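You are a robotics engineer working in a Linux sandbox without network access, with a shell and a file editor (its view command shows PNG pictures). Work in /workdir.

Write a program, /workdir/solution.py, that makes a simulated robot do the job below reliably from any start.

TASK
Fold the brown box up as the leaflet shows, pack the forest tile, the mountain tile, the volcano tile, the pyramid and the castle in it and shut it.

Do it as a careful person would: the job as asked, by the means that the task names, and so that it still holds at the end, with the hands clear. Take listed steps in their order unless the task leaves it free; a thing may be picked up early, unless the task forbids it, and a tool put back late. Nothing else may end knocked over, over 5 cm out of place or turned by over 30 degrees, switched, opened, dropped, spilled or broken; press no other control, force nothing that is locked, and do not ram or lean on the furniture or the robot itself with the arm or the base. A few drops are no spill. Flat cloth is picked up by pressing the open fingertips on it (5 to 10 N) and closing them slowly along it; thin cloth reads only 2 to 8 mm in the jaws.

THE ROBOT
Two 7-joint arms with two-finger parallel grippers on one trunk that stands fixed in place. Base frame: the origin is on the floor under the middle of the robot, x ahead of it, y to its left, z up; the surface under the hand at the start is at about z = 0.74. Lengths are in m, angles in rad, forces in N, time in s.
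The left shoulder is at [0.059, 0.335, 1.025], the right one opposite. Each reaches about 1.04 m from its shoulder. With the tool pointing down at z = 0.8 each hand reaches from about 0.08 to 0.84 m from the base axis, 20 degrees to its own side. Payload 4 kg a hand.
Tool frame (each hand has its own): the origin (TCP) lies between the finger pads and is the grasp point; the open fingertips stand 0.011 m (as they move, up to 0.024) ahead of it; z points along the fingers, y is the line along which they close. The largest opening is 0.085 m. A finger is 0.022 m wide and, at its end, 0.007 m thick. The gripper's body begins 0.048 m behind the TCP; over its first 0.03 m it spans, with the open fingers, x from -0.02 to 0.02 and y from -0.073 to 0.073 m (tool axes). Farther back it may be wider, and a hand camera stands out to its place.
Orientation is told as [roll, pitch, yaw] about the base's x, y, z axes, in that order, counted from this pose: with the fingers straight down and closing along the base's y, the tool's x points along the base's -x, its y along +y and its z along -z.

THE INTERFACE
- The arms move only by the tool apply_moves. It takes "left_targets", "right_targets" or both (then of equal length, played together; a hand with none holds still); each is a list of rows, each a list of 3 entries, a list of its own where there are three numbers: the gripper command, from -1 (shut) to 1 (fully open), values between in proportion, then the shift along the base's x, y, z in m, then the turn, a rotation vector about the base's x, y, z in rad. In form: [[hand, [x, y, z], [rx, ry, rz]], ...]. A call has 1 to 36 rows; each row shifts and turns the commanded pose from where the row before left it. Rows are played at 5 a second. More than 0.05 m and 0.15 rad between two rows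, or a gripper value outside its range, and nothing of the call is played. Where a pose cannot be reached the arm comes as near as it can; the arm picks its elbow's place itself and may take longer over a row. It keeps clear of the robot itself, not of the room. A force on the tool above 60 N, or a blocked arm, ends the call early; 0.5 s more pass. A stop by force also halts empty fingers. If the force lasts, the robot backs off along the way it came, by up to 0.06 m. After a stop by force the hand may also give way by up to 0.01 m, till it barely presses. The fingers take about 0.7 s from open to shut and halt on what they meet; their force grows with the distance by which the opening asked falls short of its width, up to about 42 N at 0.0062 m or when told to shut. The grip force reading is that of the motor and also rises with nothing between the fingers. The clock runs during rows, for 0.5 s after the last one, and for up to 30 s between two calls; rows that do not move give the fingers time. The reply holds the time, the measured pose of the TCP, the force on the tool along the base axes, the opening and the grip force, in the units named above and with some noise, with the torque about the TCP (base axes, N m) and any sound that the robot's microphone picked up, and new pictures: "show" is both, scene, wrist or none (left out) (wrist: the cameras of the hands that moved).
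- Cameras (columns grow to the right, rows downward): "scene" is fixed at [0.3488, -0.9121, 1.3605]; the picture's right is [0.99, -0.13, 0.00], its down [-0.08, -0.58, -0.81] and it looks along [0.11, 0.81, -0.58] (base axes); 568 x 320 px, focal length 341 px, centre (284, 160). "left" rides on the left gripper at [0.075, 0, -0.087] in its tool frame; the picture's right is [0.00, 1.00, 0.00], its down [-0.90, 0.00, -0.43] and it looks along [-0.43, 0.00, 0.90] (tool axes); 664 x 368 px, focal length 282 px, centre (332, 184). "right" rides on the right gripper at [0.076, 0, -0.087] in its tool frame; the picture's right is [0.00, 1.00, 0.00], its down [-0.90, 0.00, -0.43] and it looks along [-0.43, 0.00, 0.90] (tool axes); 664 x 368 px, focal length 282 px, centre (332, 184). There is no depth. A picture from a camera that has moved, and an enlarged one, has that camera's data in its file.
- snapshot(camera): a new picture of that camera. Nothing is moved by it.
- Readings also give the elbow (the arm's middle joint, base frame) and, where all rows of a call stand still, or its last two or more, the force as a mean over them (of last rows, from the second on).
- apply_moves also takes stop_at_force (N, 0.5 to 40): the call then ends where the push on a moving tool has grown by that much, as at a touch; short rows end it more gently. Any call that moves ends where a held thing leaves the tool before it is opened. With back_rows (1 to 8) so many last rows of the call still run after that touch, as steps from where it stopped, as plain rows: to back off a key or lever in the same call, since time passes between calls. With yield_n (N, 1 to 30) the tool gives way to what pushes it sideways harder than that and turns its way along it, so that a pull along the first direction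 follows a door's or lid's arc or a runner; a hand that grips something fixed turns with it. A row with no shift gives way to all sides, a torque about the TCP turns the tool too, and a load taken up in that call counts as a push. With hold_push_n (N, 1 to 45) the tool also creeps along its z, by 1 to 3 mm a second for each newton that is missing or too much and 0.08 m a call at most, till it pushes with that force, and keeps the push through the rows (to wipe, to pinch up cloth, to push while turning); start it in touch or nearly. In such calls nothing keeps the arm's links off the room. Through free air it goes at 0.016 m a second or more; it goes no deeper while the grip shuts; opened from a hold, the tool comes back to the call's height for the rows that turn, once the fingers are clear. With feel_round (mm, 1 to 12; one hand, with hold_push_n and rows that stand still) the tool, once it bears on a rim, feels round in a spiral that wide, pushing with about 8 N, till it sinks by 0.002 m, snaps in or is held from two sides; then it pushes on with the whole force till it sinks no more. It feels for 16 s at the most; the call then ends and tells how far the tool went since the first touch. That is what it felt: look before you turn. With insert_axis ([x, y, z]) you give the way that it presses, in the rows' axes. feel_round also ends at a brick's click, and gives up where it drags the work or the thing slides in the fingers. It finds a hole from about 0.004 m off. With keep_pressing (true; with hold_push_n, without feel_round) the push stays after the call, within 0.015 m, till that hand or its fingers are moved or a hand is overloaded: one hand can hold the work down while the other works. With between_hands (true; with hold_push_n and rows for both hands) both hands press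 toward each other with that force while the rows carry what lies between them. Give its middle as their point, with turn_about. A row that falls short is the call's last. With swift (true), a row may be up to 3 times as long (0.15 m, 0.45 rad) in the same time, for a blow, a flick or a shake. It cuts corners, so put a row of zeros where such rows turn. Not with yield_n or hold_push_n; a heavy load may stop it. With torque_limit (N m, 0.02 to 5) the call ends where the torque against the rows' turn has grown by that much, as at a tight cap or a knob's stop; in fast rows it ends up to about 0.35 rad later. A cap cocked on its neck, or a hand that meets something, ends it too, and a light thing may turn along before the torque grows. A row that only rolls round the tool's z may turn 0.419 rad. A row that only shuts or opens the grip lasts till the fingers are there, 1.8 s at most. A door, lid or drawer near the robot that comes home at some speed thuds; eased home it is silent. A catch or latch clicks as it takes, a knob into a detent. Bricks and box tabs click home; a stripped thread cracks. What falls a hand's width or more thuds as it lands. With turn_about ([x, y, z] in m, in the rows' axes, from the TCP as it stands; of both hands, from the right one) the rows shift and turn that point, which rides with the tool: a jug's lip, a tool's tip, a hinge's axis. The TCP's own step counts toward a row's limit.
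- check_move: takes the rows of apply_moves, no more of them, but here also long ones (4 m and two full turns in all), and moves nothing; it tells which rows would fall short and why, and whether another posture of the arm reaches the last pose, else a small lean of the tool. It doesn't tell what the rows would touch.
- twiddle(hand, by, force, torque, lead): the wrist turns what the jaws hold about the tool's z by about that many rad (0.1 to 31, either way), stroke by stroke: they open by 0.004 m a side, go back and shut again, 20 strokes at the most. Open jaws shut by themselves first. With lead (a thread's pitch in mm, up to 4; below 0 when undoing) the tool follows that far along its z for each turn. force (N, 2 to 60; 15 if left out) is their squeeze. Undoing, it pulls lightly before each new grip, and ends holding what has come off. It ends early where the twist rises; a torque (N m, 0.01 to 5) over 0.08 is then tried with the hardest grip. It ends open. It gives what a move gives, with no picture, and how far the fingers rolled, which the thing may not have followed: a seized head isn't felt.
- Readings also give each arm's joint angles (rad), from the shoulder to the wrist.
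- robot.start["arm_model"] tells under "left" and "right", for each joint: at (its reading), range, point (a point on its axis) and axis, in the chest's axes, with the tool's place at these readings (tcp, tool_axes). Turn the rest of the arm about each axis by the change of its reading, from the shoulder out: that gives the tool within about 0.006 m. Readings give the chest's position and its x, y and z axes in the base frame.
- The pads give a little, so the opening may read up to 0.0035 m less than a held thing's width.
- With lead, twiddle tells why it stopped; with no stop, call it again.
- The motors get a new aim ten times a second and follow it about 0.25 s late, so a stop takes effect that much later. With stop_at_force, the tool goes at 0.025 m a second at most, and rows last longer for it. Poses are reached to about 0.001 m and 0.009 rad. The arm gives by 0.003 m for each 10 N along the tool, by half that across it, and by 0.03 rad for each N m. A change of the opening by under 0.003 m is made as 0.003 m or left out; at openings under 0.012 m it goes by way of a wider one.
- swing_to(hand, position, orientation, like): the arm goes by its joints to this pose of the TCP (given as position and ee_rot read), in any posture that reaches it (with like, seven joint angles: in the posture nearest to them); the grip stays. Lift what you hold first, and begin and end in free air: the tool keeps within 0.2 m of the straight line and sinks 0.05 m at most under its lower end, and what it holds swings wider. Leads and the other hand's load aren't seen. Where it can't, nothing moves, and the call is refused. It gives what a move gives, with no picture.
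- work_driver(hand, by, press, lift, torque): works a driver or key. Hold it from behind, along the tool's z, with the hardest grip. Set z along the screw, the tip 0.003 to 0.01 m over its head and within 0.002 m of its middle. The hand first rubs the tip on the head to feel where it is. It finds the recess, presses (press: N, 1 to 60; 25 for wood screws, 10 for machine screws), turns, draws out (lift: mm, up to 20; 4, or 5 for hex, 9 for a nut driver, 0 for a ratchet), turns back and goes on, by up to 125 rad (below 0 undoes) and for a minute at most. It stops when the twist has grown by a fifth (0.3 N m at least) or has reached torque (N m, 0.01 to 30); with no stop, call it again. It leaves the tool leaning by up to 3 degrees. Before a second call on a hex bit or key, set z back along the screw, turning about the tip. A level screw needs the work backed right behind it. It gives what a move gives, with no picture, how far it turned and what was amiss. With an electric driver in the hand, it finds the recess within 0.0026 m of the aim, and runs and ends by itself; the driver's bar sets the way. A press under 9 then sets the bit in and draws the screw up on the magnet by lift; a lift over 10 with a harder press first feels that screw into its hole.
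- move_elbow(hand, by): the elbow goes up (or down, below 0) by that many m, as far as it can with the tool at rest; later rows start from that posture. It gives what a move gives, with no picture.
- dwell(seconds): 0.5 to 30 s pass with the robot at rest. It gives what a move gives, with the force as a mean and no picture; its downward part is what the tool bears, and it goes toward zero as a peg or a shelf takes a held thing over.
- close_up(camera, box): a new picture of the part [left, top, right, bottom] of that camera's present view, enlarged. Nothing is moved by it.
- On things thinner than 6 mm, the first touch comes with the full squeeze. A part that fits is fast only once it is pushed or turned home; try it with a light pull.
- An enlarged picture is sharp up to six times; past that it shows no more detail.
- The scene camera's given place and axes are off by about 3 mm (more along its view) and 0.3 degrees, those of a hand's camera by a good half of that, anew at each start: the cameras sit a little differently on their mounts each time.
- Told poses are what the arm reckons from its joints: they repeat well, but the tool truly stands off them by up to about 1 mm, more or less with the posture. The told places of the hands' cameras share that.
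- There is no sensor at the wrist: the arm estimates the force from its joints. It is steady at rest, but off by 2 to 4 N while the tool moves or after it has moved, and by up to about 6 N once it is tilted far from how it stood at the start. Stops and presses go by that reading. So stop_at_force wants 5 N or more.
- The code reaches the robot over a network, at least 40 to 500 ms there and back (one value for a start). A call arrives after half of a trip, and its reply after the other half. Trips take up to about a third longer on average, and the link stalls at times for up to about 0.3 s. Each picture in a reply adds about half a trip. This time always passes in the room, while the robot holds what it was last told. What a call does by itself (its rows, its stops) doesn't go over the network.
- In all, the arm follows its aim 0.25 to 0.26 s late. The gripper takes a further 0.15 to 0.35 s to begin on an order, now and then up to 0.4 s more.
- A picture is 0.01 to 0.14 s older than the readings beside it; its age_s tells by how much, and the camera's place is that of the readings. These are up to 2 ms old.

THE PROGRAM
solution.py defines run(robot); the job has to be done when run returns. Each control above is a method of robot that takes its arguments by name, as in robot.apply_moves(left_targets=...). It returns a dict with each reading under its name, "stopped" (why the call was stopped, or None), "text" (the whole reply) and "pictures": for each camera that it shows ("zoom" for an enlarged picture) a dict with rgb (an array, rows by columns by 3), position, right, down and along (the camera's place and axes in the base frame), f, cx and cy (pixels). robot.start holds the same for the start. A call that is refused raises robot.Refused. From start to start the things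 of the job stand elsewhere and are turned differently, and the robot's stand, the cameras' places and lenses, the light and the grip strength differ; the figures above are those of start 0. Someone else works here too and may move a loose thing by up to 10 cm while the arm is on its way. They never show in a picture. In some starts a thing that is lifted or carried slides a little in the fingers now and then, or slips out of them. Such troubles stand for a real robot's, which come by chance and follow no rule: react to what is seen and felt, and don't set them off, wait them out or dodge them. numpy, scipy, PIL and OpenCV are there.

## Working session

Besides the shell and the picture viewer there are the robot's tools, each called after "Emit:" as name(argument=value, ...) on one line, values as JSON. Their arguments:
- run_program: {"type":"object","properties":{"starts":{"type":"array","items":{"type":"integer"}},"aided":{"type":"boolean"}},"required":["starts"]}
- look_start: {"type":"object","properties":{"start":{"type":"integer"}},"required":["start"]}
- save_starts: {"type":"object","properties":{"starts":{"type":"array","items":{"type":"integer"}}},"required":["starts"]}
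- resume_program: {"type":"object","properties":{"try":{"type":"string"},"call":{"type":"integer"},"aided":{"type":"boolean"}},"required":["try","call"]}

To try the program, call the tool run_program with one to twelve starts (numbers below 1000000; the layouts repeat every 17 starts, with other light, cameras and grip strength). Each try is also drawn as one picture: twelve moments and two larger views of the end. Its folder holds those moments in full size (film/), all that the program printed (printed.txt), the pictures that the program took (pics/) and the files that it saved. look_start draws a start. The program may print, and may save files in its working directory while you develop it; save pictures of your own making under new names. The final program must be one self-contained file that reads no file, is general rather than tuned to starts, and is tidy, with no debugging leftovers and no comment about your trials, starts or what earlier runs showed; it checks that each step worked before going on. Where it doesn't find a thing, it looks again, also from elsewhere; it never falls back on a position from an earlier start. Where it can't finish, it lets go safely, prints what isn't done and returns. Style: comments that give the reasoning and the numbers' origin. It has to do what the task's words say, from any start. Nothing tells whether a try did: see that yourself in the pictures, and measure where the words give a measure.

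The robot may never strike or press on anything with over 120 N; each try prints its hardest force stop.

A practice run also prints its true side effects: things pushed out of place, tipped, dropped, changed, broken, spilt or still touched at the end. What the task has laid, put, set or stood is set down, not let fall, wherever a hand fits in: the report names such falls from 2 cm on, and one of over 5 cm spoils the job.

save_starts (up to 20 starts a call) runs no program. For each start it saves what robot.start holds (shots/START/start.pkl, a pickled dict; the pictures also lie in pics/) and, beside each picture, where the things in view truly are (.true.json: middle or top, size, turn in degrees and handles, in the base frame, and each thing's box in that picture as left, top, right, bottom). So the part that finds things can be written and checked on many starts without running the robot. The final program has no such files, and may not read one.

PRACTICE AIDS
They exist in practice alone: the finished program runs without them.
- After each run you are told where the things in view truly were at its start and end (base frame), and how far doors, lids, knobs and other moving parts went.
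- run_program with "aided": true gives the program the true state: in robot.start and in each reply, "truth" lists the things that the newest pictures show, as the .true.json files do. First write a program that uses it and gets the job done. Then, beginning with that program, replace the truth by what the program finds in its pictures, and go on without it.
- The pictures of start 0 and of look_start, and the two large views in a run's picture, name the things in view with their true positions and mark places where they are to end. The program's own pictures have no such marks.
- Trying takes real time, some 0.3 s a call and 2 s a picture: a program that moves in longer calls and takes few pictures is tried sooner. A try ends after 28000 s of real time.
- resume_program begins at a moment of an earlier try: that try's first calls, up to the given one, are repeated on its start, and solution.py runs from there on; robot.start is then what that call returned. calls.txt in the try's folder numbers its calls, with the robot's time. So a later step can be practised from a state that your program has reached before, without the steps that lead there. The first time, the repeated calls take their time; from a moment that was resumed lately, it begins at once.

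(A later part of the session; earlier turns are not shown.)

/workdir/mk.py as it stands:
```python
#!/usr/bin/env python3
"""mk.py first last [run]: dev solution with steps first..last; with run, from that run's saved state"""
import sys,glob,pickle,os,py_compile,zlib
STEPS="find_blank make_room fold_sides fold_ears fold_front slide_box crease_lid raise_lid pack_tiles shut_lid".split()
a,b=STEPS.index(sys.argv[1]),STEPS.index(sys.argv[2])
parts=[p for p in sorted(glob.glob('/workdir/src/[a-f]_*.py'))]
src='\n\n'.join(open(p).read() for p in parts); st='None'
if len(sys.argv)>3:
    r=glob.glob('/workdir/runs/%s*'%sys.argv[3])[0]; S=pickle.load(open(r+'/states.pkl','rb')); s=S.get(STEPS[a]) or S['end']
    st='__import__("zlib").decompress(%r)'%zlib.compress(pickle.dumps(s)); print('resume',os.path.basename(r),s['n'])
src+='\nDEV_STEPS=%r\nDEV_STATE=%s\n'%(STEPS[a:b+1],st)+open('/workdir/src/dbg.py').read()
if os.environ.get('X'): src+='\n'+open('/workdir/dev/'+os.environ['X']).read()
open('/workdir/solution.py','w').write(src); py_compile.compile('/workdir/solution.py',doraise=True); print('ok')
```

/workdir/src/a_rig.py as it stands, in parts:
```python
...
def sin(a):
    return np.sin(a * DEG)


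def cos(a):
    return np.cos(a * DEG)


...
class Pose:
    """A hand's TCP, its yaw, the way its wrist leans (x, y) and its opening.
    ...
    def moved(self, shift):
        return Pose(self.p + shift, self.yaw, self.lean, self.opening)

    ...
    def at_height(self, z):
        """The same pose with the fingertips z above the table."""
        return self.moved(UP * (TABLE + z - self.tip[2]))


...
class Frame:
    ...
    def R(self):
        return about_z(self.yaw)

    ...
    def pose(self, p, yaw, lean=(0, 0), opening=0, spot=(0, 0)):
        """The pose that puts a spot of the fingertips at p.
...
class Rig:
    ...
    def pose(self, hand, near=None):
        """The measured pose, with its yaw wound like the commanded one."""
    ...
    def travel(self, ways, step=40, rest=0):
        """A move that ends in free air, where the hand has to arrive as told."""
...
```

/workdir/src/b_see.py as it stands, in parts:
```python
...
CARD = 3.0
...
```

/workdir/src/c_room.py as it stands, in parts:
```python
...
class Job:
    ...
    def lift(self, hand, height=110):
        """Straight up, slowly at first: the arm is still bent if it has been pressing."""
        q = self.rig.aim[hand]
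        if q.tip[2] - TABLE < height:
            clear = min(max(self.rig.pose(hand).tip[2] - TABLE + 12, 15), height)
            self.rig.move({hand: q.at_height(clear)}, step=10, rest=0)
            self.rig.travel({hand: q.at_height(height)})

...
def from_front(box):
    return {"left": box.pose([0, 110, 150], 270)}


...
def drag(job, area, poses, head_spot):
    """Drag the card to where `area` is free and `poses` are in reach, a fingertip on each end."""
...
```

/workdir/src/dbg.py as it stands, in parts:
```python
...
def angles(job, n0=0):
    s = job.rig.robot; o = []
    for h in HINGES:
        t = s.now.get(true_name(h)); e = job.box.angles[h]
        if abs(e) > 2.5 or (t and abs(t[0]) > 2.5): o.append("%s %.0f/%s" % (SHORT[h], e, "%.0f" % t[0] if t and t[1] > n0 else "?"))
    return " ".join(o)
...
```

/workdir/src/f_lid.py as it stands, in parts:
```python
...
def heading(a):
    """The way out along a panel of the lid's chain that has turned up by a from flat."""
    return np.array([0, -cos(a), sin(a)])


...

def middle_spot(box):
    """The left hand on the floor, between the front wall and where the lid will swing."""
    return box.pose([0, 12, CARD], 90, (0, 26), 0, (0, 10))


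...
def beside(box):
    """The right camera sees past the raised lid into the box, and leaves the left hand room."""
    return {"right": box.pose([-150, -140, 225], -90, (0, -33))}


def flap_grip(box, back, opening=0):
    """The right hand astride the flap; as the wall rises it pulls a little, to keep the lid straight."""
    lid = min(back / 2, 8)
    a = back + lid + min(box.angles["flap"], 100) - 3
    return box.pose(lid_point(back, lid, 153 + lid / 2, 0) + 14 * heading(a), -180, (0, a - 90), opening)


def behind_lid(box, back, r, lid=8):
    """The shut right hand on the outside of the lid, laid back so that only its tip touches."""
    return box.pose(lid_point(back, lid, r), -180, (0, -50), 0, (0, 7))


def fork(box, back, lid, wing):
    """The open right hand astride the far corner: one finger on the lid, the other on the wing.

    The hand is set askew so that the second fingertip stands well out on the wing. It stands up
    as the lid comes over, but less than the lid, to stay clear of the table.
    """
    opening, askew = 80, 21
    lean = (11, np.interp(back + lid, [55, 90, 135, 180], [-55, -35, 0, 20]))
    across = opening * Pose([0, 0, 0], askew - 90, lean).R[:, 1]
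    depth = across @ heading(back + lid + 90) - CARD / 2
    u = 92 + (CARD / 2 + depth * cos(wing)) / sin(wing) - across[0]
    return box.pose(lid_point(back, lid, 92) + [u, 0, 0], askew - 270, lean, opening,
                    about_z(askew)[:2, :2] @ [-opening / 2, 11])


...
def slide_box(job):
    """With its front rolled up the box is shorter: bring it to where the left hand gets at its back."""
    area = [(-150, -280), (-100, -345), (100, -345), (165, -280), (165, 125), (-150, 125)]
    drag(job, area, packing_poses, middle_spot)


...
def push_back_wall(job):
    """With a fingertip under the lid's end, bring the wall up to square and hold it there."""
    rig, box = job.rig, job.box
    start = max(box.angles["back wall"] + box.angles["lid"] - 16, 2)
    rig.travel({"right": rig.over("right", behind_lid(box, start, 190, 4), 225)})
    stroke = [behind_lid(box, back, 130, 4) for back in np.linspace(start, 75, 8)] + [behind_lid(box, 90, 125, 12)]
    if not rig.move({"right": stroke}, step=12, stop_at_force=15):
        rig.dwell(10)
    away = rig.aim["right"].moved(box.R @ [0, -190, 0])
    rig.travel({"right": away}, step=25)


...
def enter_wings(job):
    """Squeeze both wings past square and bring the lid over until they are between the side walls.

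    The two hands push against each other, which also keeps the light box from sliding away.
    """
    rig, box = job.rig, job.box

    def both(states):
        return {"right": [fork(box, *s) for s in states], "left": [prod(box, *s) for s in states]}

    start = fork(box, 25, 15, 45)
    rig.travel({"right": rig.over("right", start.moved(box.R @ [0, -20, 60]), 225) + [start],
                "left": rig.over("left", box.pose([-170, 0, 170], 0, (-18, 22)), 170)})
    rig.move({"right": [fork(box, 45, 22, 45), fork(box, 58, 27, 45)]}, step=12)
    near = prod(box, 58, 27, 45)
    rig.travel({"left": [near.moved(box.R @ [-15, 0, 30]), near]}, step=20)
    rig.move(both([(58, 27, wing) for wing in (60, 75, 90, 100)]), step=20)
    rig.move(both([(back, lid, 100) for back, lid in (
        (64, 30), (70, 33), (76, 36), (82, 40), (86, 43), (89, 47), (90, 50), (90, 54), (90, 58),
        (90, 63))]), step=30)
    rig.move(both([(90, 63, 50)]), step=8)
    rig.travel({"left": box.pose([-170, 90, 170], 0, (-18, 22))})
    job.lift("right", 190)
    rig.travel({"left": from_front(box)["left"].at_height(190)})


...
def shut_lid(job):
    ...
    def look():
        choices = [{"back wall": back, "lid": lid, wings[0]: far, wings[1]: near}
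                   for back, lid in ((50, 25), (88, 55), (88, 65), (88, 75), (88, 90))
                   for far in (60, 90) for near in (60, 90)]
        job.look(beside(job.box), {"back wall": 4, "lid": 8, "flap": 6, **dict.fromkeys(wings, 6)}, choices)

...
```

```bash
cd /workdir && cat dev/ref_close.py; echo ------; cat dev/e_tuck.py; echo -----; ./L 061 | tail -70
```

```text
import numpy as np, json, re
from collections import namedtuple
from scipy.spatial.transform import Rotation as Rot
np.set_printoptions(precision=1,suppress=True,linewidth=200)
R0=np.diag([-1.,1,-1])
D=np.pi/180
HANDS=('left','right')
def rv(v): return Rot.from_rotvec(v).as_matrix()
def rz(a): return rv([0,0,a*D])
def rx(a): return rv([a*D,0,0])
def ry(a): return rv([0,a*D,0])
def tiplen(w): return np.interp(w,[0,20,40,60,85],[24,23.7,22,18.7,11])
def sn(a): return np.sin(a*D)
def cs(a): return np.cos(a*D)
# hand pose in base frame: tcp (m), yaw (deg, wound), lean vector (deg; way the wrist leans), opening (mm)
class Pose:
    def __init__(s,p,yaw,lean,w): s.p=np.array(p,float); s.yaw=yaw; s.lean=np.array(lean,float); s.w=w
    @property
    def R(s): return rv([-s.lean[1]*D,s.lean[0]*D,0])@rz(s.yaw)@R0
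    def mix(s,o,t): return Pose(s.p+(o.p-s.p)*t,s.yaw+(o.yaw-s.yaw)*t,s.lean+(o.lean-s.lean)*t,o.w)
    def moved(s,d,w=None): return Pose(s.p+np.array(d)/1000,s.yaw,s.lean,s.w if w is None else w)
def split(R,near):
    a=-R[:,2]; n=np.hypot(a[0],a[1]); lean=a[:2]/max(n,1e-9)*np.arctan2(n,a[2])/D
    Y=rv([-lean[1]*D,lean[0]*D,0]).T@R@R0; yaw=np.arctan2(Y[1,0],Y[0,0])/D
    return yaw+360*np.round((near-yaw)/360),lean
MODEL={'left': {'at': [-0.16266, 0.26459, -0.38711, 1.4563, 0.09948, 1.44025, 2.9161], 'range': [[-3.05433, 3.05433], [-2.19911, 2.19911], [-3.05433, 3.05433], [0.03491, 2.53073], [-3.05433, 3.05433], [-2.04204, 2.04204], [-3.05433, 3.05433]], 'point': [[0.06, 0.33, -0.1284], [0.0591, 0.3353, 0.0], [0.1124, 0.3505, 0.2031], [0.1653, 0.3532, 0.4068], [0.3654, 0.3008, 0.3802], [0.4678, 0.2772, 0.3664], [0.4677, 0.277, 0.199]], 'axis': [[0.0, 0.0, -1.0], [-0.1619, 0.9868, 0.0], [0.258, 0.0423, 0.9652], [0.2096, 0.9728, -0.0987], [0.9664, -0.2215, -0.1302], [0.2233, 0.9747, -0.0003], [-0.0001, -0.0003, -1.0]], 'slides': [False, False, False, False, False, False, False], 'tcp': [0.4677, 0.277, 0.0569], 'tool_axes': [[-1.0, -0.0002, 0.0001], [-0.0002, 1.0, -0.0003], [-0.0001, -0.0003, -1.0]]}, 'right': {'at': [0.24103, 0.3557, -0.41818, 1.33413, 0.14277, 1.48056, 2.49338], 'range': [[-3.05433, 3.05433], [-2.19911, 2.19911], [-3.05433, 3.05433], [0.03491, 2.53073], [-3.05433, 3.05433], [-2.04204, 2.04204], [-3.05433, 3.05433]], 'point': [[0.06, -0.33, -0.1284], [0.0613, -0.3352, 0.0], [0.134, -0.3239, 0.1972], [0.2014, -0.3014, 0.3953], [0.3631, -0.1709, 0.3775], [0.4471, -0.107, 0.368], [0.447, -0.1069, 0.2006]], 'axis': [[0.0, 0.0, 1.0], [-0.2386, 0.9711, 0.0], [-0.3382, -0.0831, -0.9374], [-0.5877, 0.7966, 0.1414], [-0.7938, -0.6015, 0.0897], [-0.604, 0.797, -0.0003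], [-0.0005, 0.0, 1.0]], 'slides': [False, False, False, False, False, False, False], 'tcp': [0.4471, -0.1069, 0.0585], 'tool_axes': [[-1.0, -0.0002, -0.0005], [-0.0002, 1.0, 0.0], [0.0005, 0.0, -1.0]]}}
class Rig:
    def __init__(s,robot):
        s.robot=robot; s.r=robot.start; s.T={}; s.tr=[]
        s.take(s.r); s.cmd={}; s.model=robot.start.get('arm_model') or MODEL
        for h,sg in(('left',1),('right',-1)):
            q7=s.r[h+'_joint angles'][6]/D
            s.cmd[h]=s.pose(h,sg*(180-q7))
            if s.cmd[h].w>84: s.cmd[h].w=85
            if s.cmd[h].w<2: s.cmd[h].w=0
    def take(s,r):
        if 'left_position' in r: s.r=r
        if r.get('truth'): s.tr=r['truth']
        for t in r.get('truth') or []: s.T[t['name']]=t
        return r
    def frame(s):
        b=s.T['brown box']; s.o=np.array([b['centre'][0],b['centre'][1],0.740]); s.yaw=(b['yaw']+360)%360-180; s.B=rz(s.yaw)
    def pose(s,h,near=None):
        R=Rot.from_euler('xyz',s.r[h+'_ee_rot']).as_matrix()@R0
        yaw,lean=split(R,s.cmd[h].yaw if near is None else near)
        return Pose(s.r[h+'_position'],yaw,lean,s.r[h+'_gripper_width']*1000)
    def W(s,p): return s.o+s.B@np.array(p,float)/1000
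    def P(s,p,yaw,lean=(0,0),w=0,off=(0,0,0)):
        "pose whose tip (+off, mm, given along the upright hand's box axes) is at box point p"
        q=Pose([0,0,0],yaw+s.yaw,s.B[:2,:2]@np.array(lean,float),w); R=q.R
        o=(rz(yaw)@R0).T@np.array(off,float)+[0,0,tiplen(w)]
        q.p=s.W(p)-R@o/1000
        return q
    def steps(s,h,way,step,astep):
        a=s.cmd[h]; out=[]
        for b in way:
            dy=abs(b.yaw-a.yaw)*D; dl=np.linalg.norm(b.lean-a.lean)*D
            n=max(1,int(np.ceil(max(np.linalg.norm(b.p-a.p)*1000/step,np.hypot(dy,dl)*1.1/astep)-1e-9)))
            out+=[a.mix(b,(k+1)/n) for k in range(n)]; a=b
        return out
    def go(s,left=None,right=None,step=40,astep=0.145,show='none',hold=1,again=2,**kw):
        ways={h:([w] if isinstance(w,Pose) else w) for h,w in(('left',left),('right',right)) if w is not None}
        st={h:s.steps(h,w,step,astep) for h,w in ways.items()}
        n=max(len(r) for r in st.values())+hold
        for h in st: st[h]+=[st[h][-1]]*(n-len(st[h]))
        for i in range(0,n,36):
            rows={}
            for h in st:
                rows[h]=[]; a=s.cmd[h]
                for b in st[h][i:i+36]:
                    rows[h].append([float(np.clip(b.w/42.5-1,-1,1)),(b.p-a.p).tolist(),Rot.from_matrix(b.R@a.R.T).as_rotvec().tolist()]); a=b
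                s.cmd[h]=a
            r=s.take(s.robot.apply_moves(**{h+'_targets':rows[h] for h in rows},show=show if i+36>=n else 'none',**kw))
            if 'out of reach' in r['text']: raise RuntimeError(r['text'][r['text'].index('out of reach')-12:][:250])
            if r['stopped']:
                print('  STOP',r['stopped'][:200])
                if 'passed its limit' in r['stopped']: raise RuntimeError('force')
                for h in st: w=s.cmd[h].w; s.cmd[h]=s.pose(h); s.cmd[h].w=w
                if 'left the tool' in r['stopped'] and again:
                    m=int(re.search(r'row (\d+)',r['stopped']).group(1))
                    return s.go(**{h:st[h][min(i+m,n-1):] for h in st},step=step,astep=astep,show=show,hold=0,again=again-1,**kw)
                break
        ex=[l for l in r['text'].split('\n') if not l.startswith(('t:','left_','right_','chest','truth','left joints','right joints','stops so')) and l.strip() and l!=r['stopped']]
        if ex: print('  TXT',' / '.join(ex)[:200])
        return r
    def resync(s,h):
        if np.linalg.norm(s.err(h))>3: w=s.cmd[h].w; s.cmd[h]=s.pose(h); s.cmd[h].w=w
    def tip(s,h):
        q=s.pose(h); return s.B.T@(q.p+q.R[:,2]*tiplen(q.w)/1000-s.o)*1000
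    def err(s,h): return s.B.T@(s.pose(h).p-s.cmd[h].p)*1000
    def F(s,h): return s.B.T@np.array(s.r[h+'_ft_force'])
    def say(s,msg='',hands=HANDS):
        o='%.0fs %s'%(s.r['t'],msg)
        for h in hands: o+=' | %s %s e%s F%s w%.0f'%(h[0],s.tip(h),s.err(h),s.F(h),s.r[h+'_gripper_width']*1000)
        print(o)
    def ang(s,msg=''):
        o=[('%s=%.0f'%(''.join(w[0] for w in t['name'].split()[2:]) if t['name']!='brown box lid' else 'lid',t['now'])) for t in s.tr if 'now' in t and abs(t['now'])>0.7]
        b=[t for t in s.tr if t['name']=='brown box']
        print('   ANG',msg,' '.join(sorted(o)),(b[0]['centre'],b[0]['yaw'],b[0]['tilt']) if b else '')
    def a(s,name): return ([t['now'] for t in s.tr if t['name']=='brown box '+name] or ['?'])[0]
    def look(s,msg='',cam='scene'):
        s.take(s.robot.snapshot(camera=cam)); s.ang(msg)
    def zoom(s,cam,p,half=40):
        if cam=='scene':
            if not hasattr(s,'sc'): s.sc=s.robot.start['pictures'].get('scene') or s.robot.snapshot(camera='scene')['pictures']['scene']
            c=s.sc; pos,rt,dn,al=[np.array(c[k]) for k in('position','right','down','along')]; f,cx,cy=c['f'],c['cx'],c['cy']
        else:
            q=s.pose(cam); R=q.R; pos=q.p+R@[0.0755,0,-0.087]; rt,dn,al=R@[0,1,0],R@[-.903,0,-.43],R@[-.43,0,.903]; f,cx,cy=282,332,184
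        d=s.W(p)-pos; u=cx+f*(d@rt)/(d@al); v=cy+f*(d@dn)/(d@al)
        hw=half*16/9; u=np.clip(u,hw,2*cx-hw); v=np.clip(v,half,2*cy-half)
        s.take(s.robot.close_up(camera=cam,box=[int(u-hw),int(v-half),int(u+hw),int(v+half)]))
    def give(s,h):
        "compliance of the tip, mm per N, box axes"
        m=s.model[h]; q=s.r[h+'_joint angles']; P=np.array(m['point']); A=np.array(m['axis']); t=np.array(m['tcp'])
        for i in range(7):
            R=rv(A[i]*(q[i]-m['at'][i]))
            P[i+1:]=(P[i+1:]-P[i])@R.T+P[i]; A[i+1:]=A[i+1:]@R.T; t=R@(t-P[i])+P[i]
        z=s.pose(h).R[:,2]; J=np.cross(A,t+z*.02-P).T
        C=1000*(J/np.array([1200]*4+[700]*3))@J.T+0.15*np.eye(3)+0.13*np.outer(z,z)
        return s.B.T@C@s.B
    def load(s,h,q,F,C=None):
        "aim that puts force F (box axes) on the tool when it stands at q"
        F=np.array(F,float); C=s.give(h) if C is None else C
        return q.moved(s.B@(-C@F-[0,0,2]))
    def press(s,h,q,force=35):
        "press down at pose q (tips on the card), cancelling the side force"
        s.go(**{h:q.moved([0,0,10])}); f0=s.F(h)
        s.go(**{h:[q,s.load(h,q,(0,0,force))]},step=6)
        f=s.F(h)-f0; s.say('press',[h]); print('   df',f)
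        if abs(f[2]-force)>4: s.go(**{h:s.cmd[h].moved(s.B@s.give(h)@[0,0,f[2]-force])},step=5)
def sync(s,cam='scene'):
    s.take(s.robot.snapshot(camera=cam)); s.frame()
def up(s,h,z):
    q=s.cmd[h]; return Pose([q.p[0],q.p[1],0.74+z/1000],q.yaw,q.lean,q.w)
def drag(s,x,y,yaw,v=-40):
    G=lambda z: s.P([0,v,z],-270,(0,0),85)
    s.go(right=[up(s,'right',250),G(150),G(15)],hold=0)
    s.go(right=G(3-10),step=6); s.say('pressed',['right'])
    o0,y0=s.o.copy(),s.yaw; way=[]
    for t in np.linspace(0,1,11)[1:]:
        s.o=o0+t*(np.array([x,y,0.74])-o0); s.yaw=y0+t*(yaw-y0); s.B=rz(s.yaw); way.append(G(3-10))
    s.go(right=way,step=12,astep=0.07); s.say('dragged',['right'])
    s.go(right=G(100),step=25,show='scene'); s.ang(); s.frame()
def side(s,k,over=142,t=10):
    P=lambda u,z,v=-30: s.P([k*u,v,z],-270,(5*k,0),85,(42.5*k,0,0))
    arc=lambda a,r=39: P(96.5+r*cs(a),r*sn(a))
    s.go(right=[up(s,'right',120),P(155,110),P(155,15)],hold=0)
    s.go(right=P(155,-2),step=6)
    s.go(right=P(136,-2),step=4)
    s.go(right=[arc(a) for a in range(5,61,5)],step=4,hold=0)
    s.go(right=[arc(a) for a in np.linspace(70,over,8)],step=8,show='scene'); s.say('over',['right']); s.ang()
    s.robot.dwell(seconds=t)
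    s.go(right=[arc(a) for a in range(int(over),70,-20)]+[P(120,40),P(120,110)],step=20,show='scene'); s.ang('rest')
def ear(s,h,k,j,over=148,t=4,r=40,z=25):
    "k: side (+1 far), j: +1 front, -1 back"
    yaw0=(180-90*k) if h=='left' else (-180+90*k)
    def E(a,w,z=z):
        return s.P([k*(96.5-r*sn(a)),j*(78.5+r*cs(a)),z],yaw0+k*j*a,(0,0),w)
    s.go(**{h:[up(s,h,90),E(-5,44,75),E(-5,44)]},hold=0)
    s.go(**{h:E(0,0)},hold=3)
    s.go(**{h:[E(a,0) for a in np.linspace(0,over,21)]}); s.say('over',[h])
    s.robot.dwell(seconds=t)
    s.go(**{h:[E(a,0) for a in np.linspace(over,86,9)]},hold=0)
    s.go(**{h:E(86,30)},hold=3)
    s.go(**{h:E(86,30,75)},show='scene'); s.ang('rest')
FW=('front wall','wall top','inner wall','left side','right side','left front ear','right front ear')
def front_curl(s,top=62):
    P=lambda v,z: s.P([0,v,z],0,(0,6),55,(0,27.5,0))
    arc=lambda a,r=39.5: P(135+r*cs(a),r*sn(a))
    s.go(left=[up(s,'left',120),P(196,110),P(196,15)] if s.tip('left')[2]>30 else P(196,15),hold=0)
    s.go(left=P(196,-2),step=6)
    s.go(left=P(174.5,-2),step=4); a0=0
    for a in (20,40,top):
        s.go(left=[arc(b) for b in np.linspace(a0,a,5)[1:]],step=4,show='scene'); a0=a
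        print(a,s.F('left'),s.err('left'),[s.a(n) for n in FW[:3]])
    s.go(left=[arc(top-20,45),arc(20,62),P(200,40)],step=10,show='scene'); print('rest',[s.a(n) for n in FW[:3]])
def front_roll(s):
    B=lambda v,z,l,w=50,o=7: s.P([0,v,z],0,(0,l),w,(0,-w/2-o,0))
    s.go(left=[B(200,45,0),B(196,4,0)],step=20)
    for p in ([(183,4,0),(171,32,4)],[(160,46,6),(148,57,8)],[(135,69,10),(120,78,12)],[(100,85,14),(82,86,15)],[(68,84,15),(55,79,15)],[(43,70,15),(34,58,15)]):
        s.go(left=[B(*q) for q in p],step=8,show='scene'); print(p[-1],s.F('left'),[s.a(n) for n in FW])
    for cc in ((0,10),(20,30),(40,50),(60,70),(80,)):
        way=[]
        for c in cc:
            v=75.5-38*cs(c)-1.5*sn(c); z=51-38*sn(c)+1.5*cs(c); l=np.interp(c,[15,60],[15,0])
            way.append(B(v,z,l,(84-v)/cs(l),0))
        s.go(left=way,step=4,show='scene'); print(c,s.F('left'),'%.0f'%s.pose('left').w,[s.a(n) for n in FW])
    s.go(left=s.P([0,78.8,14],0,(0,0),0),hold=4,show='both'); s.say('pinch',['left']); print([s.a(n) for n in FW])
    s.go(left=s.P([0,78.8,14],0,(0,0),40),hold=4); s.go(left=s.P([0,78.8,100],0,(0,0),40),show='both'); s.ang('end')
LW=('back wall','lid','left lid wing','right lid wing','lid flap')
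def hook(s,h,P,L,out,perp,top=60,axial=16):
    "P(r,z): pad pose at distance r outward of the hinge; L flap length; returns the hinge's offset"
    out=np.array(out,float); Z=np.array([0,0,1.])
    s.go(**{h:[up(s,h,max(100,s.tip(h)[2])),P(L+10,90),P(L+10,12)]},hold=0)
    C=s.give(h); f0=s.F(h); want=out*(axial+2)+5*Z
    s.go(**{h:[s.load(h,P(L+10,0),5*Z,C),s.load(h,P(L+2,0),5*Z+3*out,C),s.load(h,P(L,0),want,C)]},step=4)
    for k in range(4):
        e=(s.B.T@(s.pose(h).p-P(L,0).p))*1000; f=s.F(h)-f0; print('  edge',(e@out).round(1),'z',e[2].round(1),f)
        if abs((f-want)@out)<3 and abs(f[2]-want[2])<3: break
        d=f-want; d=out*(d@out)+Z*d[2]
        s.go(**{h:s.cmd[h].moved(s.B@C@d*.85)},step=4)
    c=e@out; bias=(s.cmd[h].p-s.load(h,P(L+c,0),want,C).p)*1000; print('  bias',bias)
    def arc(a):
        ax=out*cs(a)+Z*sn(a); pp=out*sn(a)-Z*cs(a)
        return s.load(h,P(c+L*cs(a),L*sn(a)),ax*axial+pp*perp*np.interp(a,[0,20,60],[0,1,.7]),C).moved(bias*np.interp(a,[0,40],[1,0]))
    s.go(**{h:[arc(a) for a in np.linspace(0,top,11)]},step=4,show='scene'); print('  hooked',s.F(h)-f0,end=''); s.ang()
    s.go(**{h:[P(c+(L+4)*cs(top),(L+4)*sn(top)),P(c+L+8,L*.9),P(c+L+8,4)]},step=15,show='scene'); s.ang('up')
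    return c
def sweep(s,h,P,L,c,over,t):
    way=[P(c+L*cs(a),max(3,L*sn(a)-12)) for a in (20,30,40,50,60)]+[P(c+(L-10)*cs(a),(L-10)*sn(a)) for a in np.arange(70,over,12)]+[P(c+(L-10)*cs(over),(L-10)*sn(over))]
    s.go(**{h:way},step=8,show='scene'); print(s.F(h),end=' '); s.ang('over')
    if t: s.robot.dwell(seconds=t)
    s.go(**{h:[P(c+(L-10)*cs(a),(L-10)*sn(a)) for a in range(int(over),70,-20)]+[P(c+L-5,L-10),P(c+L-5,90)]},step=20,show='scene'); s.ang('rest')
def wing(s,k,over=160,t=2,v=-218):
    P=lambda r,z: s.P([k*(92+r),v,z],-270,(5*k,0),60,(30*k,0,0))
    c=hook(s,'right',P,40,(k,0,0),5.5)
    if over: sweep(s,'right',P,40,c,over,t)
    else: s.go(right=P(c+48,90))
def flap(s,over=150,t=2):
    P=lambda r,z: s.P([0,-283-r,z],-180,(0,-5),55,(0,-27.5,0))
    sweep(s,'right',P,41,hook(s,'right',P,41,(0,-1,0),7),over,t)
def raise_by_wing(s,top=72,lean0=-40):
    "near wing pushed upright, pinched and used as the lid's handle"
    def G(t,w,du=0,d=12):
        b,l=t*.85,t*.15; v,z=lidpt(b,l,58,d)
        return s.P([-92+du,v,z],-90,(0,t+lean0),w)
    s.go(right=[G(0,85,-5,80),G(0,85,-5,10)],hold=0)
    s.go(right=[G(0,50,-2,10),G(0,24,0,10)],step=3,hold=2)
    s.go(right=G(0,0,0,10),hold=3,show='scene'); s.say('wing',['right']); s.ang()
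    s.go(right=[G(t,0,0,10) for t in np.linspace(0,top,14)[1:]],step=20,show='scene'); print(s.F('right'),[s.a(n) for n in LW])
    s.robot.dwell(seconds=2)
    s.go(right=[G(t,0,0,10) for t in np.linspace(top,top*.45,6)[1:]],step=20)
    s.go(right=G(top*.45,80,0,10),hold=3)
    q=s.cmd['right']; s.go(right=q.moved(-q.R[:,2]*70),show='scene'); s.ang('rest')
def dirv(t): return np.array([-cs(t),sn(t)])
def lidpt(b,l,r,n=0):
    "(v,z) of the point r along the lid, n toward its inside"
    return np.array([-81.5,1.5])+48.5*dirv(b)+r*dirv(b+l)+n*dirv(b+l+90)
def raise_lid(s,f=100,top=60):
    def G(t,w,d=12):
        b,l=t*.8,t*.2; v,z=lidpt(b,l,153)+d*dirv(t+f)
        return s.P([0,v,z],-180,(0,min(t+f-90,50)),w)
    s.go(right=[up(s,'right',100),G(0,40,70),G(0,40)],hold=0)
    s.go(right=G(0,0),hold=3); s.say('flap',['right'])
    s.go(right=[G(t,0) for t in np.linspace(0,top,12)[1:]],step=20,show='scene'); print(s.F('right'),[s.a(n) for n in LW])
    s.go(right=G(top,50),hold=3,show='scene'); print('rest',[s.a(n) for n in LW])
def pushpt(s,b,l,r=130,lam=None):
    t=b+l; lam=np.interp(t,[10,90,180],[60,25,15]); v,z=lidpt(b,l,r,-1.5)
    return s.P([0,v,z],-180,(0,-lam),0,(0,7,0))
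def fork(s,b,l,al,psi,k=-1,a=30,r=112,w=None,rel=None):
    "jaws on the lid/wing corner: inner pad's corner on the lid, outer pad's corner on the wing at angle al"
    t=b+l; lam=np.interp(t,[15,45,90,125,180],[-52,-42,-18,5,12])
    er=np.r_[0,dirv(t)]; en=np.r_[0,dirv(t+90)]; o=np.array([k,0,0.])
    y0=np.array([k*cs(psi),sn(psi),0]); x0=np.array([-k*sn(psi),cs(psi),0]); y=rx(-lam)@y0
    if w is None:
        nw=o*sn(al)-en*cs(al); w=(1.5+a*sn(al)-1.5*cs(al))/(y@nw)
    A=np.r_[k*(92-a),lidpt(b,l,r,-1.5)]
    q=s.P(A,-270+k*psi,(0,lam),w,x0*11-y0*w/2)
    return q
def lid_hook(s,top=40,axial=9):
    P=lambda v,z: s.P([0,v,z],-180,(0,-3),55,(0,-27.5,0))
    s.go(right=[up(s,'right',110),P(-297,100),P(-297,12)],hold=0)
    C=s.give('right'); f0=s.F('right')
    def arc(a):
        d=np.r_[0,dirv(a)]; n=np.r_[0,dirv(a+90)]
        return s.load('right',P(-130-154.5*cs(a),1+154.5*sn(a)),d*axial-n*2*min(1,a/15),C)
    s.go(right=[P(-292,2),arc(0)],step=4); print('  lid edge',s.F('right')-f0)
    s.go(right=[arc(a) for a in np.linspace(0,top,11)],step=8,show='scene'); print('  lid up',s.F('right')-f0,end=''); s.ang()
    s.go(right=[P(-130-175*cs(top),154.5*sn(top)),P(-315,110)],step=10,show='scene'); s.ang('rest')
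def back_up(s,l=20,t=10):
    s.go(right=[s.P([0,-330,130],-180,(0,-20),0),s.P([0,-320,40],-180,(0,-60),0),s.P([0,-300,22],-180,(0,-60),0),s.P([0,-255,22],-180,(0,-60),0)])
    way=[pushpt(s,b,l,r,lam) for b,r,lam in ((5,120,60),(20,90,60),(35,60,58),(50,35,52),(65,20,45),(80,15,38),(93,15,32))]
    s.go(right=way,step=12,show='scene'); print(s.F('right'),end=''); s.ang('back')
    s.robot.dwell(seconds=t)
    s.go(right=[pushpt(s,b,l,r,lam) for b,r,lam in ((80,15,38),(65,20,45),(50,35,52),(35,70,55),(20,150,50))],step=25,show='scene'); s.ang('rest')
SLOTS=[(37,-46),(-37,-46),(0,-4),(37,38),(-37,38)]
TILES=['forest tile','mountain tile','volcano tile','pyramid','castle']
def tile(s,name,slot,lean=12):
    t=s.T[name]; c=np.array(t['centre'][:2]); yaw=90+(t['yaw']-90+30)%60-30
    def G(z,w,c=c,yaw=yaw):
        q=Pose([0,0,0],yaw,rz(yaw)[:2,0]*lean,w); q.p=np.r_[c,0.74+z/1000]-q.R[:,2]*tiplen(47)/1000; return q
    s.go(left=[G(100,64),G(30,64)],hold=0); s.go(left=G(10.5,64),step=10); s.go(left=G(10.5,0),hold=4,show='wrist'); s.say(name,['left'])
    B=lambda z,w: G(z,w,s.W([*slot,0])[:2],90+s.yaw)
    s.go(left=[G(75,0),B(75,0),B(20,0)],hold=0); s.go(left=B(7.5,0),step=5,show='wrist'); s.say('down',['left'])
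    s.go(left=B(7.5,52),hold=3); s.go(left=B(100,52),step=25)
def lidframe(b,l): return np.r_[0,dirv(b+l)],np.r_[0,dirv(b+l+90)]
def fork(s,b,l,al,psi=35,phi=20,lam=0,w=52,r=92,a=None):
    "far corner: inner finger's corner on the lid at r, outer finger's corner on the wing standing at al"
    er,en=lidframe(b,l); L=rv([lam*D*-1,phi*D,0]); y=L@[cs(psi),sn(psi),0]; x=L@[-sn(psi),cs(psi),0]
    d=w*y@en-1.5
    if a is None: a=w*y[0]-1.5/sn(al)-d*cs(al)/sn(al)
    A=np.r_[92-a,lidpt(b,l,r,-1.5)]
    return s.P(A,-270+psi,(phi,lam),w,rz(psi)@[-w/2,11,0])
def prod(s,b,l,al,r=108,d=27):
    return s.P(np.r_[-(92+1.5/sn(al)+d*cs(al)),lidpt(b,l,r,d*sn(al))],0,(-18,22),0,(11,7,0))
def run(robot):
    s=Rig(robot); sync(s)
    pr=lambda m: print(m,s.F('left'),s.F('right'),[s.a(n) for n in LW],s.T['brown box']['centre'],s.T['brown box']['yaw'])
    lam=lambda t: np.interp(t,[55,90,135,180],[-55,-35,0,20])
    K=lambda b,l,al,**k: fork(s,b,l,al,lam=lam(b+l),w=80,psi=21,phi=11,r=92,**k)
    s.go(left=s.P([-170,0,170],0,(-18,22),0),right=[K(25,15,45).moved([0,-20,60]),K(25,15,45)]); 
    s.go(right=[K(b,l,45) for b,l in((45,22),(58,27))],step=12,show='scene'); pr('up')
    s.go(left=[prod(s,58,27,45).moved([-15,0,30]),prod(s,58,27,45)],step=20,show='both'); pr('near')
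    A=(60,75,90,100)
    s.go(right=[K(58,27,a) for a in A],left=[prod(s,58,27,a) for a in A],step=20,show='both'); pr('squeeze')
    for L in(((64,30),(70,33),(76,36),(82,40)),((86,43),(89,47),(90,50)),((90,54),(90,58),(90,63))):
        s.go(right=[K(b,l,100) for b,l in L],left=[prod(s,b,l,100) for b,l in L],step=30,show='both'); pr(L[-1])
    s.go(right=K(90,63,50),left=prod(s,90,63,50),step=8,show='scene'); pr('let go')
    s.go(left=s.P([-170,90,150],0,(-18,22),0))
    for L in((68,72),(76,80),(85,90,92)):
        s.go(right=[K(90,l,50) for l in L],step=6,show='scene',stop_at_force=12); pr(L)
    robot.dwell(seconds=3)
    s.go(right=up(s,'right',150),step=15,show='both'); pr('rel')
    s.take(robot.dwell(seconds=20)); s.look()
------
def run(robot):
    s=Rig(robot); sync(s)
    pr=lambda m: print(m,s.F('left'),s.F('right'),[s.a(n) for n in LW],s.T['brown box back wall']['centre'])
    Q=lambda l,r=55: s.P(np.r_[10,lidpt(90,l,r,-1.5)],-270,(0,-20),0,(0,11,0))
    s.go(right=[Q(20),Q(64)],left=[tuck(s,70,60).moved([0,30,60]),tuck(s,72,70)]); C=s.give('right')
    s.go(right=s.load('right',Q(73.6),(0,0,9),C),step=4,show='both'); pr('ready')
    s.go(left=tuck(s,73.6,112),step=4,show='both'); pr('tuck')
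    s.go(left=tuck(s,77,112),right=s.load('right',Q(78),(0,0,8),C),step=4,show='both'); pr('in')
    s.go(left=tuck(s,77,112).moved([0,50,30]),step=15,show='scene'); pr('out')
    s.go(right=[Q(55),Q(68,125)],step=20)
    s.go(right=[Q(l,125) for l in (78,86,90,95)],step=5,show='scene',stop_at_force=12); pr('shut'); s.say('',['right'])
    robot.dwell(seconds=3)
    s.go(right=up(s,'right',150),step=15,show='both'); pr('rel')
    s.take(robot.dwell(seconds=30)); s.look(); s.take(robot.dwell(seconds=30)); s.look()
-----
== raise_lid #219 t=519
  look #221 [ 547.4 -151.5    0.2] err [ 0.4 -0.5  0.2] flap 98/95 fW 54/54 nW 54/?
     #224 l F[-3.8  1.5 24.1] e[ 7.3 -3.6 21.8] w0.0
  look #226 [ 547.3 -151.2    0.2] err [ 0.3 -0.2  0.2] flap 98/95 fW 54/? nW 54/53
   #230 the right wrist leant on something, up to 17 N
     #230 GAP -2 (row 14/15) end 1
     #230 r F[ -2.    7.  -11.3] e[ 0.4 -0.5 -3.3] w3.3
   dwell {'back wall': 43.9, 'lid': 7.4, 'lid flap': 93.6, 'right lid wing': 53.1, 'left lid wing': 53.5} [ -0.9   7.  -11.1]
   #233 the left wrist leant on something, up to 13 N
  look #237 [ 547.2 -151.     0.1] err [ 0.2  1.  -0.9] bw 14/18 lid 5/-0 flap 98/95 fW 54/54 nW 54/53
   dwell {'back wall': 90.5, 'lid': 11.2, 'lid flap': 95.2, 'right lid wing': 53.0, 'left lid wing': 53.5} [ 1.3 -0.2  0.8]
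  look #244 [ 547.2 -151.1    0.1] err [ 0.2  0.9 -0.9] bw 41/42 flap 98/95 fW 54/? nW 54/53
== pack_tiles #246 t=608
  hex #248 l | for 0.13 -2,5 2 z16 | mou 0.11 -2,-0 2 z16 | vol 0.18 -5,4 -3 z16 | pyr 0.11 -2,-0 2 z16 | cas 0.17 -0,-0 2 z16 
  hex #250 l | for 0.14 -2,-2 2 z16 | mou 0.14 -2,-2 2 z16 | pyr 0.06 -0,-2 -3 z16 | cas 0.07 -4,-3 -8 z16 
  look #256 [ 543.  -147.5    0.5] err [ 1.   1.5 -0.5] bw 39/? flap 98/95 fW 54/? nW 54/53
  hex #264 l | mou 0.12 0,0 2 z16 | vol 0.18 0,-0 2 z16 | pyr 0.17 -0,0 2 z16 | cas 0.05 0,-2 2 z16 
  look #272 [ 543.2 -147.6    0.4] err [ 0.2  1.4 -0.6] bw 40/? flap 98/95 fW 54/? nW 54/53
  hex #280 l | vol 0.15 0,-0 -3 z16 | cas 0.18 -1,0 2 z16 
  look #286 [ 543.2 -147.8    0.5] err [ 0.2  1.2 -0.5] bw 40/? flap 98/95 fW 54/? nW 54/53
  hex #294 l | pyr 0.15 -0,-2 2 z16 | cas 0.18 -1,-2 2 z16 
  look #300 [ 543.1 -147.8    0.6] err [ 0.1  1.2 -0.4] bw 39/? flap 98/95 fW 54/? nW 54/53
  hex #308 l | cas 0.19 -1,0 2 z16 
  look #314 [ 543.1 -147.6    0.4] err [ 0.1  1.4 -0.6] bw 40/? flap 98/95 fW 54/? nW 53/53
== end #320 t=759
done bw 40/41 flap 98/95 fW 54/53 nW 53/53
```

```bash
cd /workdir && python3 - <<'E'
import re
p='src/f_lid.py'; s=open(p).read()
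s=s.replace('''def middle_spot(box):
    """The left hand on the floor, between the front wall and where the lid will swing."""
    return box.pose([0, 12, CARD], 90, (0, 26), 0, (0, 10))
''','''def middle_spot(box):
    """The left hand on the floor, with its camera over the front wall, out of the lid's swing."""
    return box.pose([0, 22, CARD], 270, (-10, 30), 0, (-7, 11))
''')
s=s.replace("drag(job, area, packing_poses, middle_spot)","drag(job, area, packing_poses, lambda box: box.pose([0, 12, CARD], 90, (0, 26), 0, (0, 10)))")
s=s.replace('''    """With a fingertip under the lid's end, bring the wall up to square and hold it there."""''','''    """With a fingertip under the lid's end, bring the wall up to square and go on to crease the lid.

    Later, with no hand left to hold it, the box would slide away before that crease gave.
    """''')
s=s.replace('''    stroke = [behind_lid(box, back, 130, 4) for back in np.linspace(start, 75, 8)] + [behind_lid(box, 90, 125, 12)]
''','''    stroke = ([behind_lid(box, back, 130, 4) for back in np.linspace(start, 75, 8)]
              + [behind_lid(box, 90, 125, lid) for lid in (12, 24, 36)])
''')
s=s.replace("away = rig.aim[\"right\"].moved(box.R @ [0, -190, 0])","away = rig.aim[\"right\"].moved(box.R @ [0, -240, 40])")
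s=s.replace('''    start = fork(box, 25, 15, 45)
''','''    start = fork(box, box.angles["back wall"] - 20, box.angles["lid"] - 5, 45)
''')
open(p,'w').write(s)
E
cat dev/x1.py; X=x1.py ./mk.py raise_lid shut_lid 057_start47
```

```text
_dw = Rig.dwell
def dwell(self, s):
    _dw(self, s); r = self.robot; r.take(r.r.snapshot(camera="scene")); r.n += 1
    log("   dwell", {k[10:]: v[0] for k, v in r.now.items() if v[1] >= r.n - 1 and ("lid" in k or "back wall" in k)}, self.force("right"))
Rig.dwell = dwell
resume 057_start47 219
ok
```

Emit:
resume_program(try="057_start47", call=219, aided=true)

```text
start 47: the program ran to its end; ended at 812 s after 117 calls; force stops 0; side effects: none; picture: runs/062_start47/film.png
truly, at the start (base frame, m): brown box middle [0.548, -0.238, 0.741], turned 178.0 degrees; forest tile middle [0.51, 0.067, 0.756], turned 163.0 degrees; brown box inside top [0.548, -0.24, 0.743], turned 178.0 degrees; mountain tile middle [0.591, 0.041, 0.756], turned 163.0 degrees; volcano tile middle [0.672, 0.016, 0.756], turned 163.0 degrees; pyramid middle [0.572, 0.131, 0.756], turned 163.0 degrees; castle middle [0.657, 0.104, 0.756], turned 163.0 degrees; tile board middle [0.603, 0.08, 0.743], turned -107.0 degrees; brown box right front ear middle [0.431, -0.127, 0.741], turned to -0.0 degrees (shut 90.0, open 0.0); brown box right side middle [0.427, -0.234, 0.741], turned to 0.0 degrees (shut 90.0, open 0.0); brown box front wall middle [0.552, -0.132, 0.741], turned to -0.0 degrees (shut 90.0, open 0.0); brown box wall top middle [0.553, -0.104, 0.741], turned to -0.0 degrees (shut 90.0, open 0.0); brown box right back ear middle [0.424, -0.34, 0.741], turned to 0.0 degrees (shut 90.0, open 0.0); brown box inner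 wall middle [0.553, -0.077, 0.741], turned to -0.0 degrees (shut 90.0, open 0.0); brown box back wall middle [0.545, -0.345, 0.741], turned to -0.0 degrees (shut 90.0, open 0.0); flannel middle [0.776, 0.3, 0.756], its own corners [[0.892, 0.35, 0.741], [0.828, 0.267, 0.741], [0.698, 0.231, 0.741], [0.702, 0.381, 0.741]], 33% lying open
truly, at the end (base frame, m): brown box middle [0.559, -0.133, 0.741], turned -176.0 degrees; castle middle [0.521, -0.093, 0.753], turned 154.0 degrees; brown box wall top middle [0.554, -0.054, 0.791], turned to 82.1 degrees (shut 90.0, open 0.0); brown box lid middle [0.56, -0.15, 0.833], turned to 56.3 degrees (shut 90.0, open 0.0); brown box inner wall middle [0.554, -0.058, 0.767], turned to 96.9 degrees (shut 90.0, open 0.0); brown box front wall middle [0.553, -0.051, 0.766], turned to 89.5 degrees (shut 90.0, open 0.0); brown box right lid wing middle [0.466, -0.143, 0.819], turned to 86.6 degrees (shut 90.0, open 0.0); brown box left lid wing middle [0.652, -0.13, 0.819], turned to 86.6 degrees (shut 90.0, open 0.0); brown box right side middle [0.462, -0.139, 0.766], turned to 88.8 degrees (shut 90.0, open 0.0); tile board middle [0.599, 0.078, 0.743], turned -107.0 degrees; brown box back wall middle [0.564, -0.214, 0.766], turned to 90.5 degrees (shut 90.0, open 0.0); box leaflet middle [0.922, -0.179, 0.873], turned -99.0 degrees
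truly, parts that move: brown box right front ear turns from 90 (shut) to 0 (open) degrees: -0 at the start, -0 to -0 on the way, -0 at the end; brown box right side turns from 90 (shut) to 0 (open) degrees: 0 at the start, 0 to 88.8 on the way, 88.8 at the end; brown box front wall turns from 90 (shut) to 0 (open) degrees: -0 at the start, -0 to 89.5 on the way, 89.5 at the end; brown box wall top turns from 90 (shut) to 0 (open) degrees: -0 at the start, -0 to 82.3 on the way, 82.1 at the end; brown box right back ear turns from 90 (shut) to 0 (open) degrees: 0 at the start, 0 to 90.1 on the way, 87.1 at the end; brown box inner wall turns from 90 (shut) to 0 (open) degrees: -0 at the start, -0 to 96.9 on the way, 96.9 at the end; brown box back wall turns from 90 (shut) to 0 (open) degrees: -0 at the start, -0 to 90.5 on the way, 90.5 at the end; brown box lid turns from 90 (shut) to 0 (open) degrees: 0 at the start, -0.2 to 56.3 on the way, 56.3 at the end
FAILED in shut_lid #336 Trouble('a wing of the lid did not go in')
```

```bash
cd /workdir && ./L 062 | grep -v hex | tail -50
```

```text
== raise_lid #219 t=519
  look #221 [ 547.4 -151.5    0.2] err [ 0.4 -0.5  0.2] flap 98/95 fW 54/54 nW 54/?
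     #224 l F[-5.4 -0.9 23.2] e[ 5.4 -4.2 20.2] w0.0
  look #226 [ 547.  -151.3    0.2] err [-0.  -0.3  0.2] flap 98/95 fW 54/? nW 54/53
     #230 r F[-2.   3.7 -8.8] e[ 0.7  2.2 -2.1] w3.3
   dwell {'back wall': 43.9, 'lid': 8.6, 'lid flap': 93.2, 'right lid wing': 53.1, 'left lid wing': 53.5} [-1.5  3.6 -8.5]
  look #237 [ 547.2 -151.2    0.1] err [ 0.2  0.8 -0.9] bw 14/18 lid 5/-0 flap 98/95 fW 54/54 nW 54/53
   dwell {'back wall': 90.5, 'lid': 34.5, 'lid flap': 94.0, 'right lid wing': 53.0, 'left lid wing': 53.5} [ 1.8 -5.5  3.1]
     #243 r F[ 1.3 -0.4  1. ] e[ 2.8  1.  -0.6] w0.0
  look #246 [ 547.5 -150.4    0.1] err [ 0.5  1.6 -0.9] bw 46/45 lid 16/17 flap 98/94 fW 53/54 nW 54/53
== pack_tiles #248 t=612
  look #258 [ 544.1 -147.2    0.6] err [ 0.1  0.8 -0.4] bw 44/? lid 17/16 flap 97/94 fW 53/? nW 53/53
  look #273 [ 544.3 -147.     0.5] err [ 0.3  1.  -0.5] bw 43/? lid 17/16 flap 97/94 fW 53/? nW 53/53
  look #287 [ 544.2 -147.     0.5] err [ 0.2  1.  -0.5] bw 43/? lid 17/? flap 97/94 fW 53/? nW 53/53
  look #301 [ 544.2 -147.1    0.6] err [ 0.2  0.9 -0.4] bw 43/? lid 17/16 flap 97/94 fW 52/? nW 53/53
     #312 l F[-1.3 -0.9 -2.5] e[-2.  -0.7 -4.3] w64.8
  look #316 [ 544.2 -146.9    0.5] err [ 0.2  1.1 -0.5] bw 43/? lid 17/16 flap 97/94 fW 52/? nW 53/53
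== shut_lid #322 t=767
  look #323 [ 544.2 -147.2    0.6] err [ 0.2  0.8 -0.4] bw 43/? lid 17/16 flap 97/94 fW 52/? nW 53/53
     #327 r F[ 7.8 -1.2 -1.5] e[ 1.9 -2.3 -0. ] w80.7
     #327 l F[-7.6 -2.5 -0.1] e[-3.9  0.6 -0.4] w0.0
     #328 r F[ 4.5 -1.3  5.5] e[ 1.2 -2.4  3.8] w81.0
     #334 GAP 52 (row 36/37) end 5
  look #336 [ 559.2 -132.     3.3] err [ 0.2  1.  -0.7] bw 93/90 lid 54/56 flap 97/94 fW 60/87 nW 93/87
Traceback (most recent call last):
  File "solution.py", line 1611, in run
  File "solution.py", line 1498, in shut_lid
<run_path>.Trouble: a wing of the lid did not go in

FAILED in shut_lid #336 Trouble('a wing of the lid did not go in')
```

View /workdir/runs/062_start47/film.png

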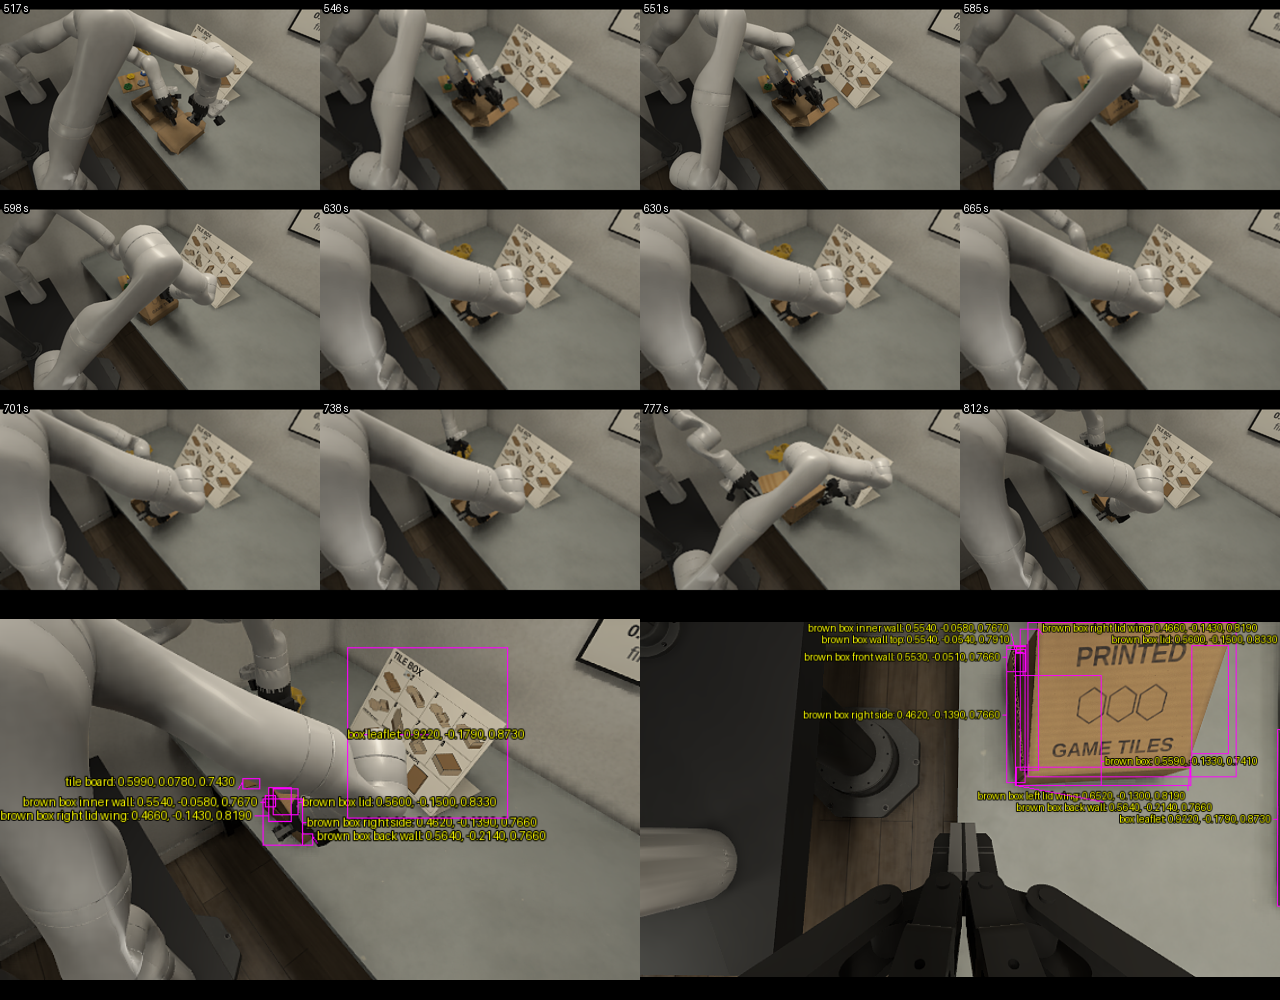

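```bash
cd /workdir && python3 - <<'E'
p='src/f_lid.py'; s=open(p).read()
s=s.replace('''def flap_grip(''','''def across(box):
    """Each camera looks down along one side wall, where a wing that is out shows against the table."""
    return {"right": box.pose([105, -120, 215], -270), "left": box.pose([-105, 125, 200], 270)}


def flap_grip(''')
s=s.replace('''    across = opening * Pose([0, 0, 0], askew - 90, lean).R[:, 1]
    depth = across @ heading(back + lid + 90) - CARD / 2
    u = 92 + (CARD / 2 + depth * cos(wing)) / sin(wing) - across[0]''','''    span = opening * Pose([0, 0, 0], askew - 90, lean).R[:, 1]
    depth = span @ heading(back + lid + 90) - CARD / 2
    u = 92 + (CARD / 2 + depth * cos(wing)) / sin(wing) - span[0]''')
s=s.replace('''    rig.travel({"left": box.pose([-170, 90, 170], 0, (-18, 22))})
    job.lift("right", 190)
    rig.travel({"left": from_front(box)["left"].at_height(190)})
''','''    rig.travel({"left": box.pose([-170, 90, 170], 0, (-18, 22))})
    job.lift("right", 215)
''')
s=s.replace('''job.look(beside(job.box), {"back wall": 4, "lid": 8, "flap": 6''','''job.look(across(job.box), {"back wall": 4, "lid": 8, "flap": 6''')
open(p,'w').write(s)
E
X=x1.py ./mk.py shut_lid shut_lid 062_start47
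```

```text
resume 062_start47 322
ok
```

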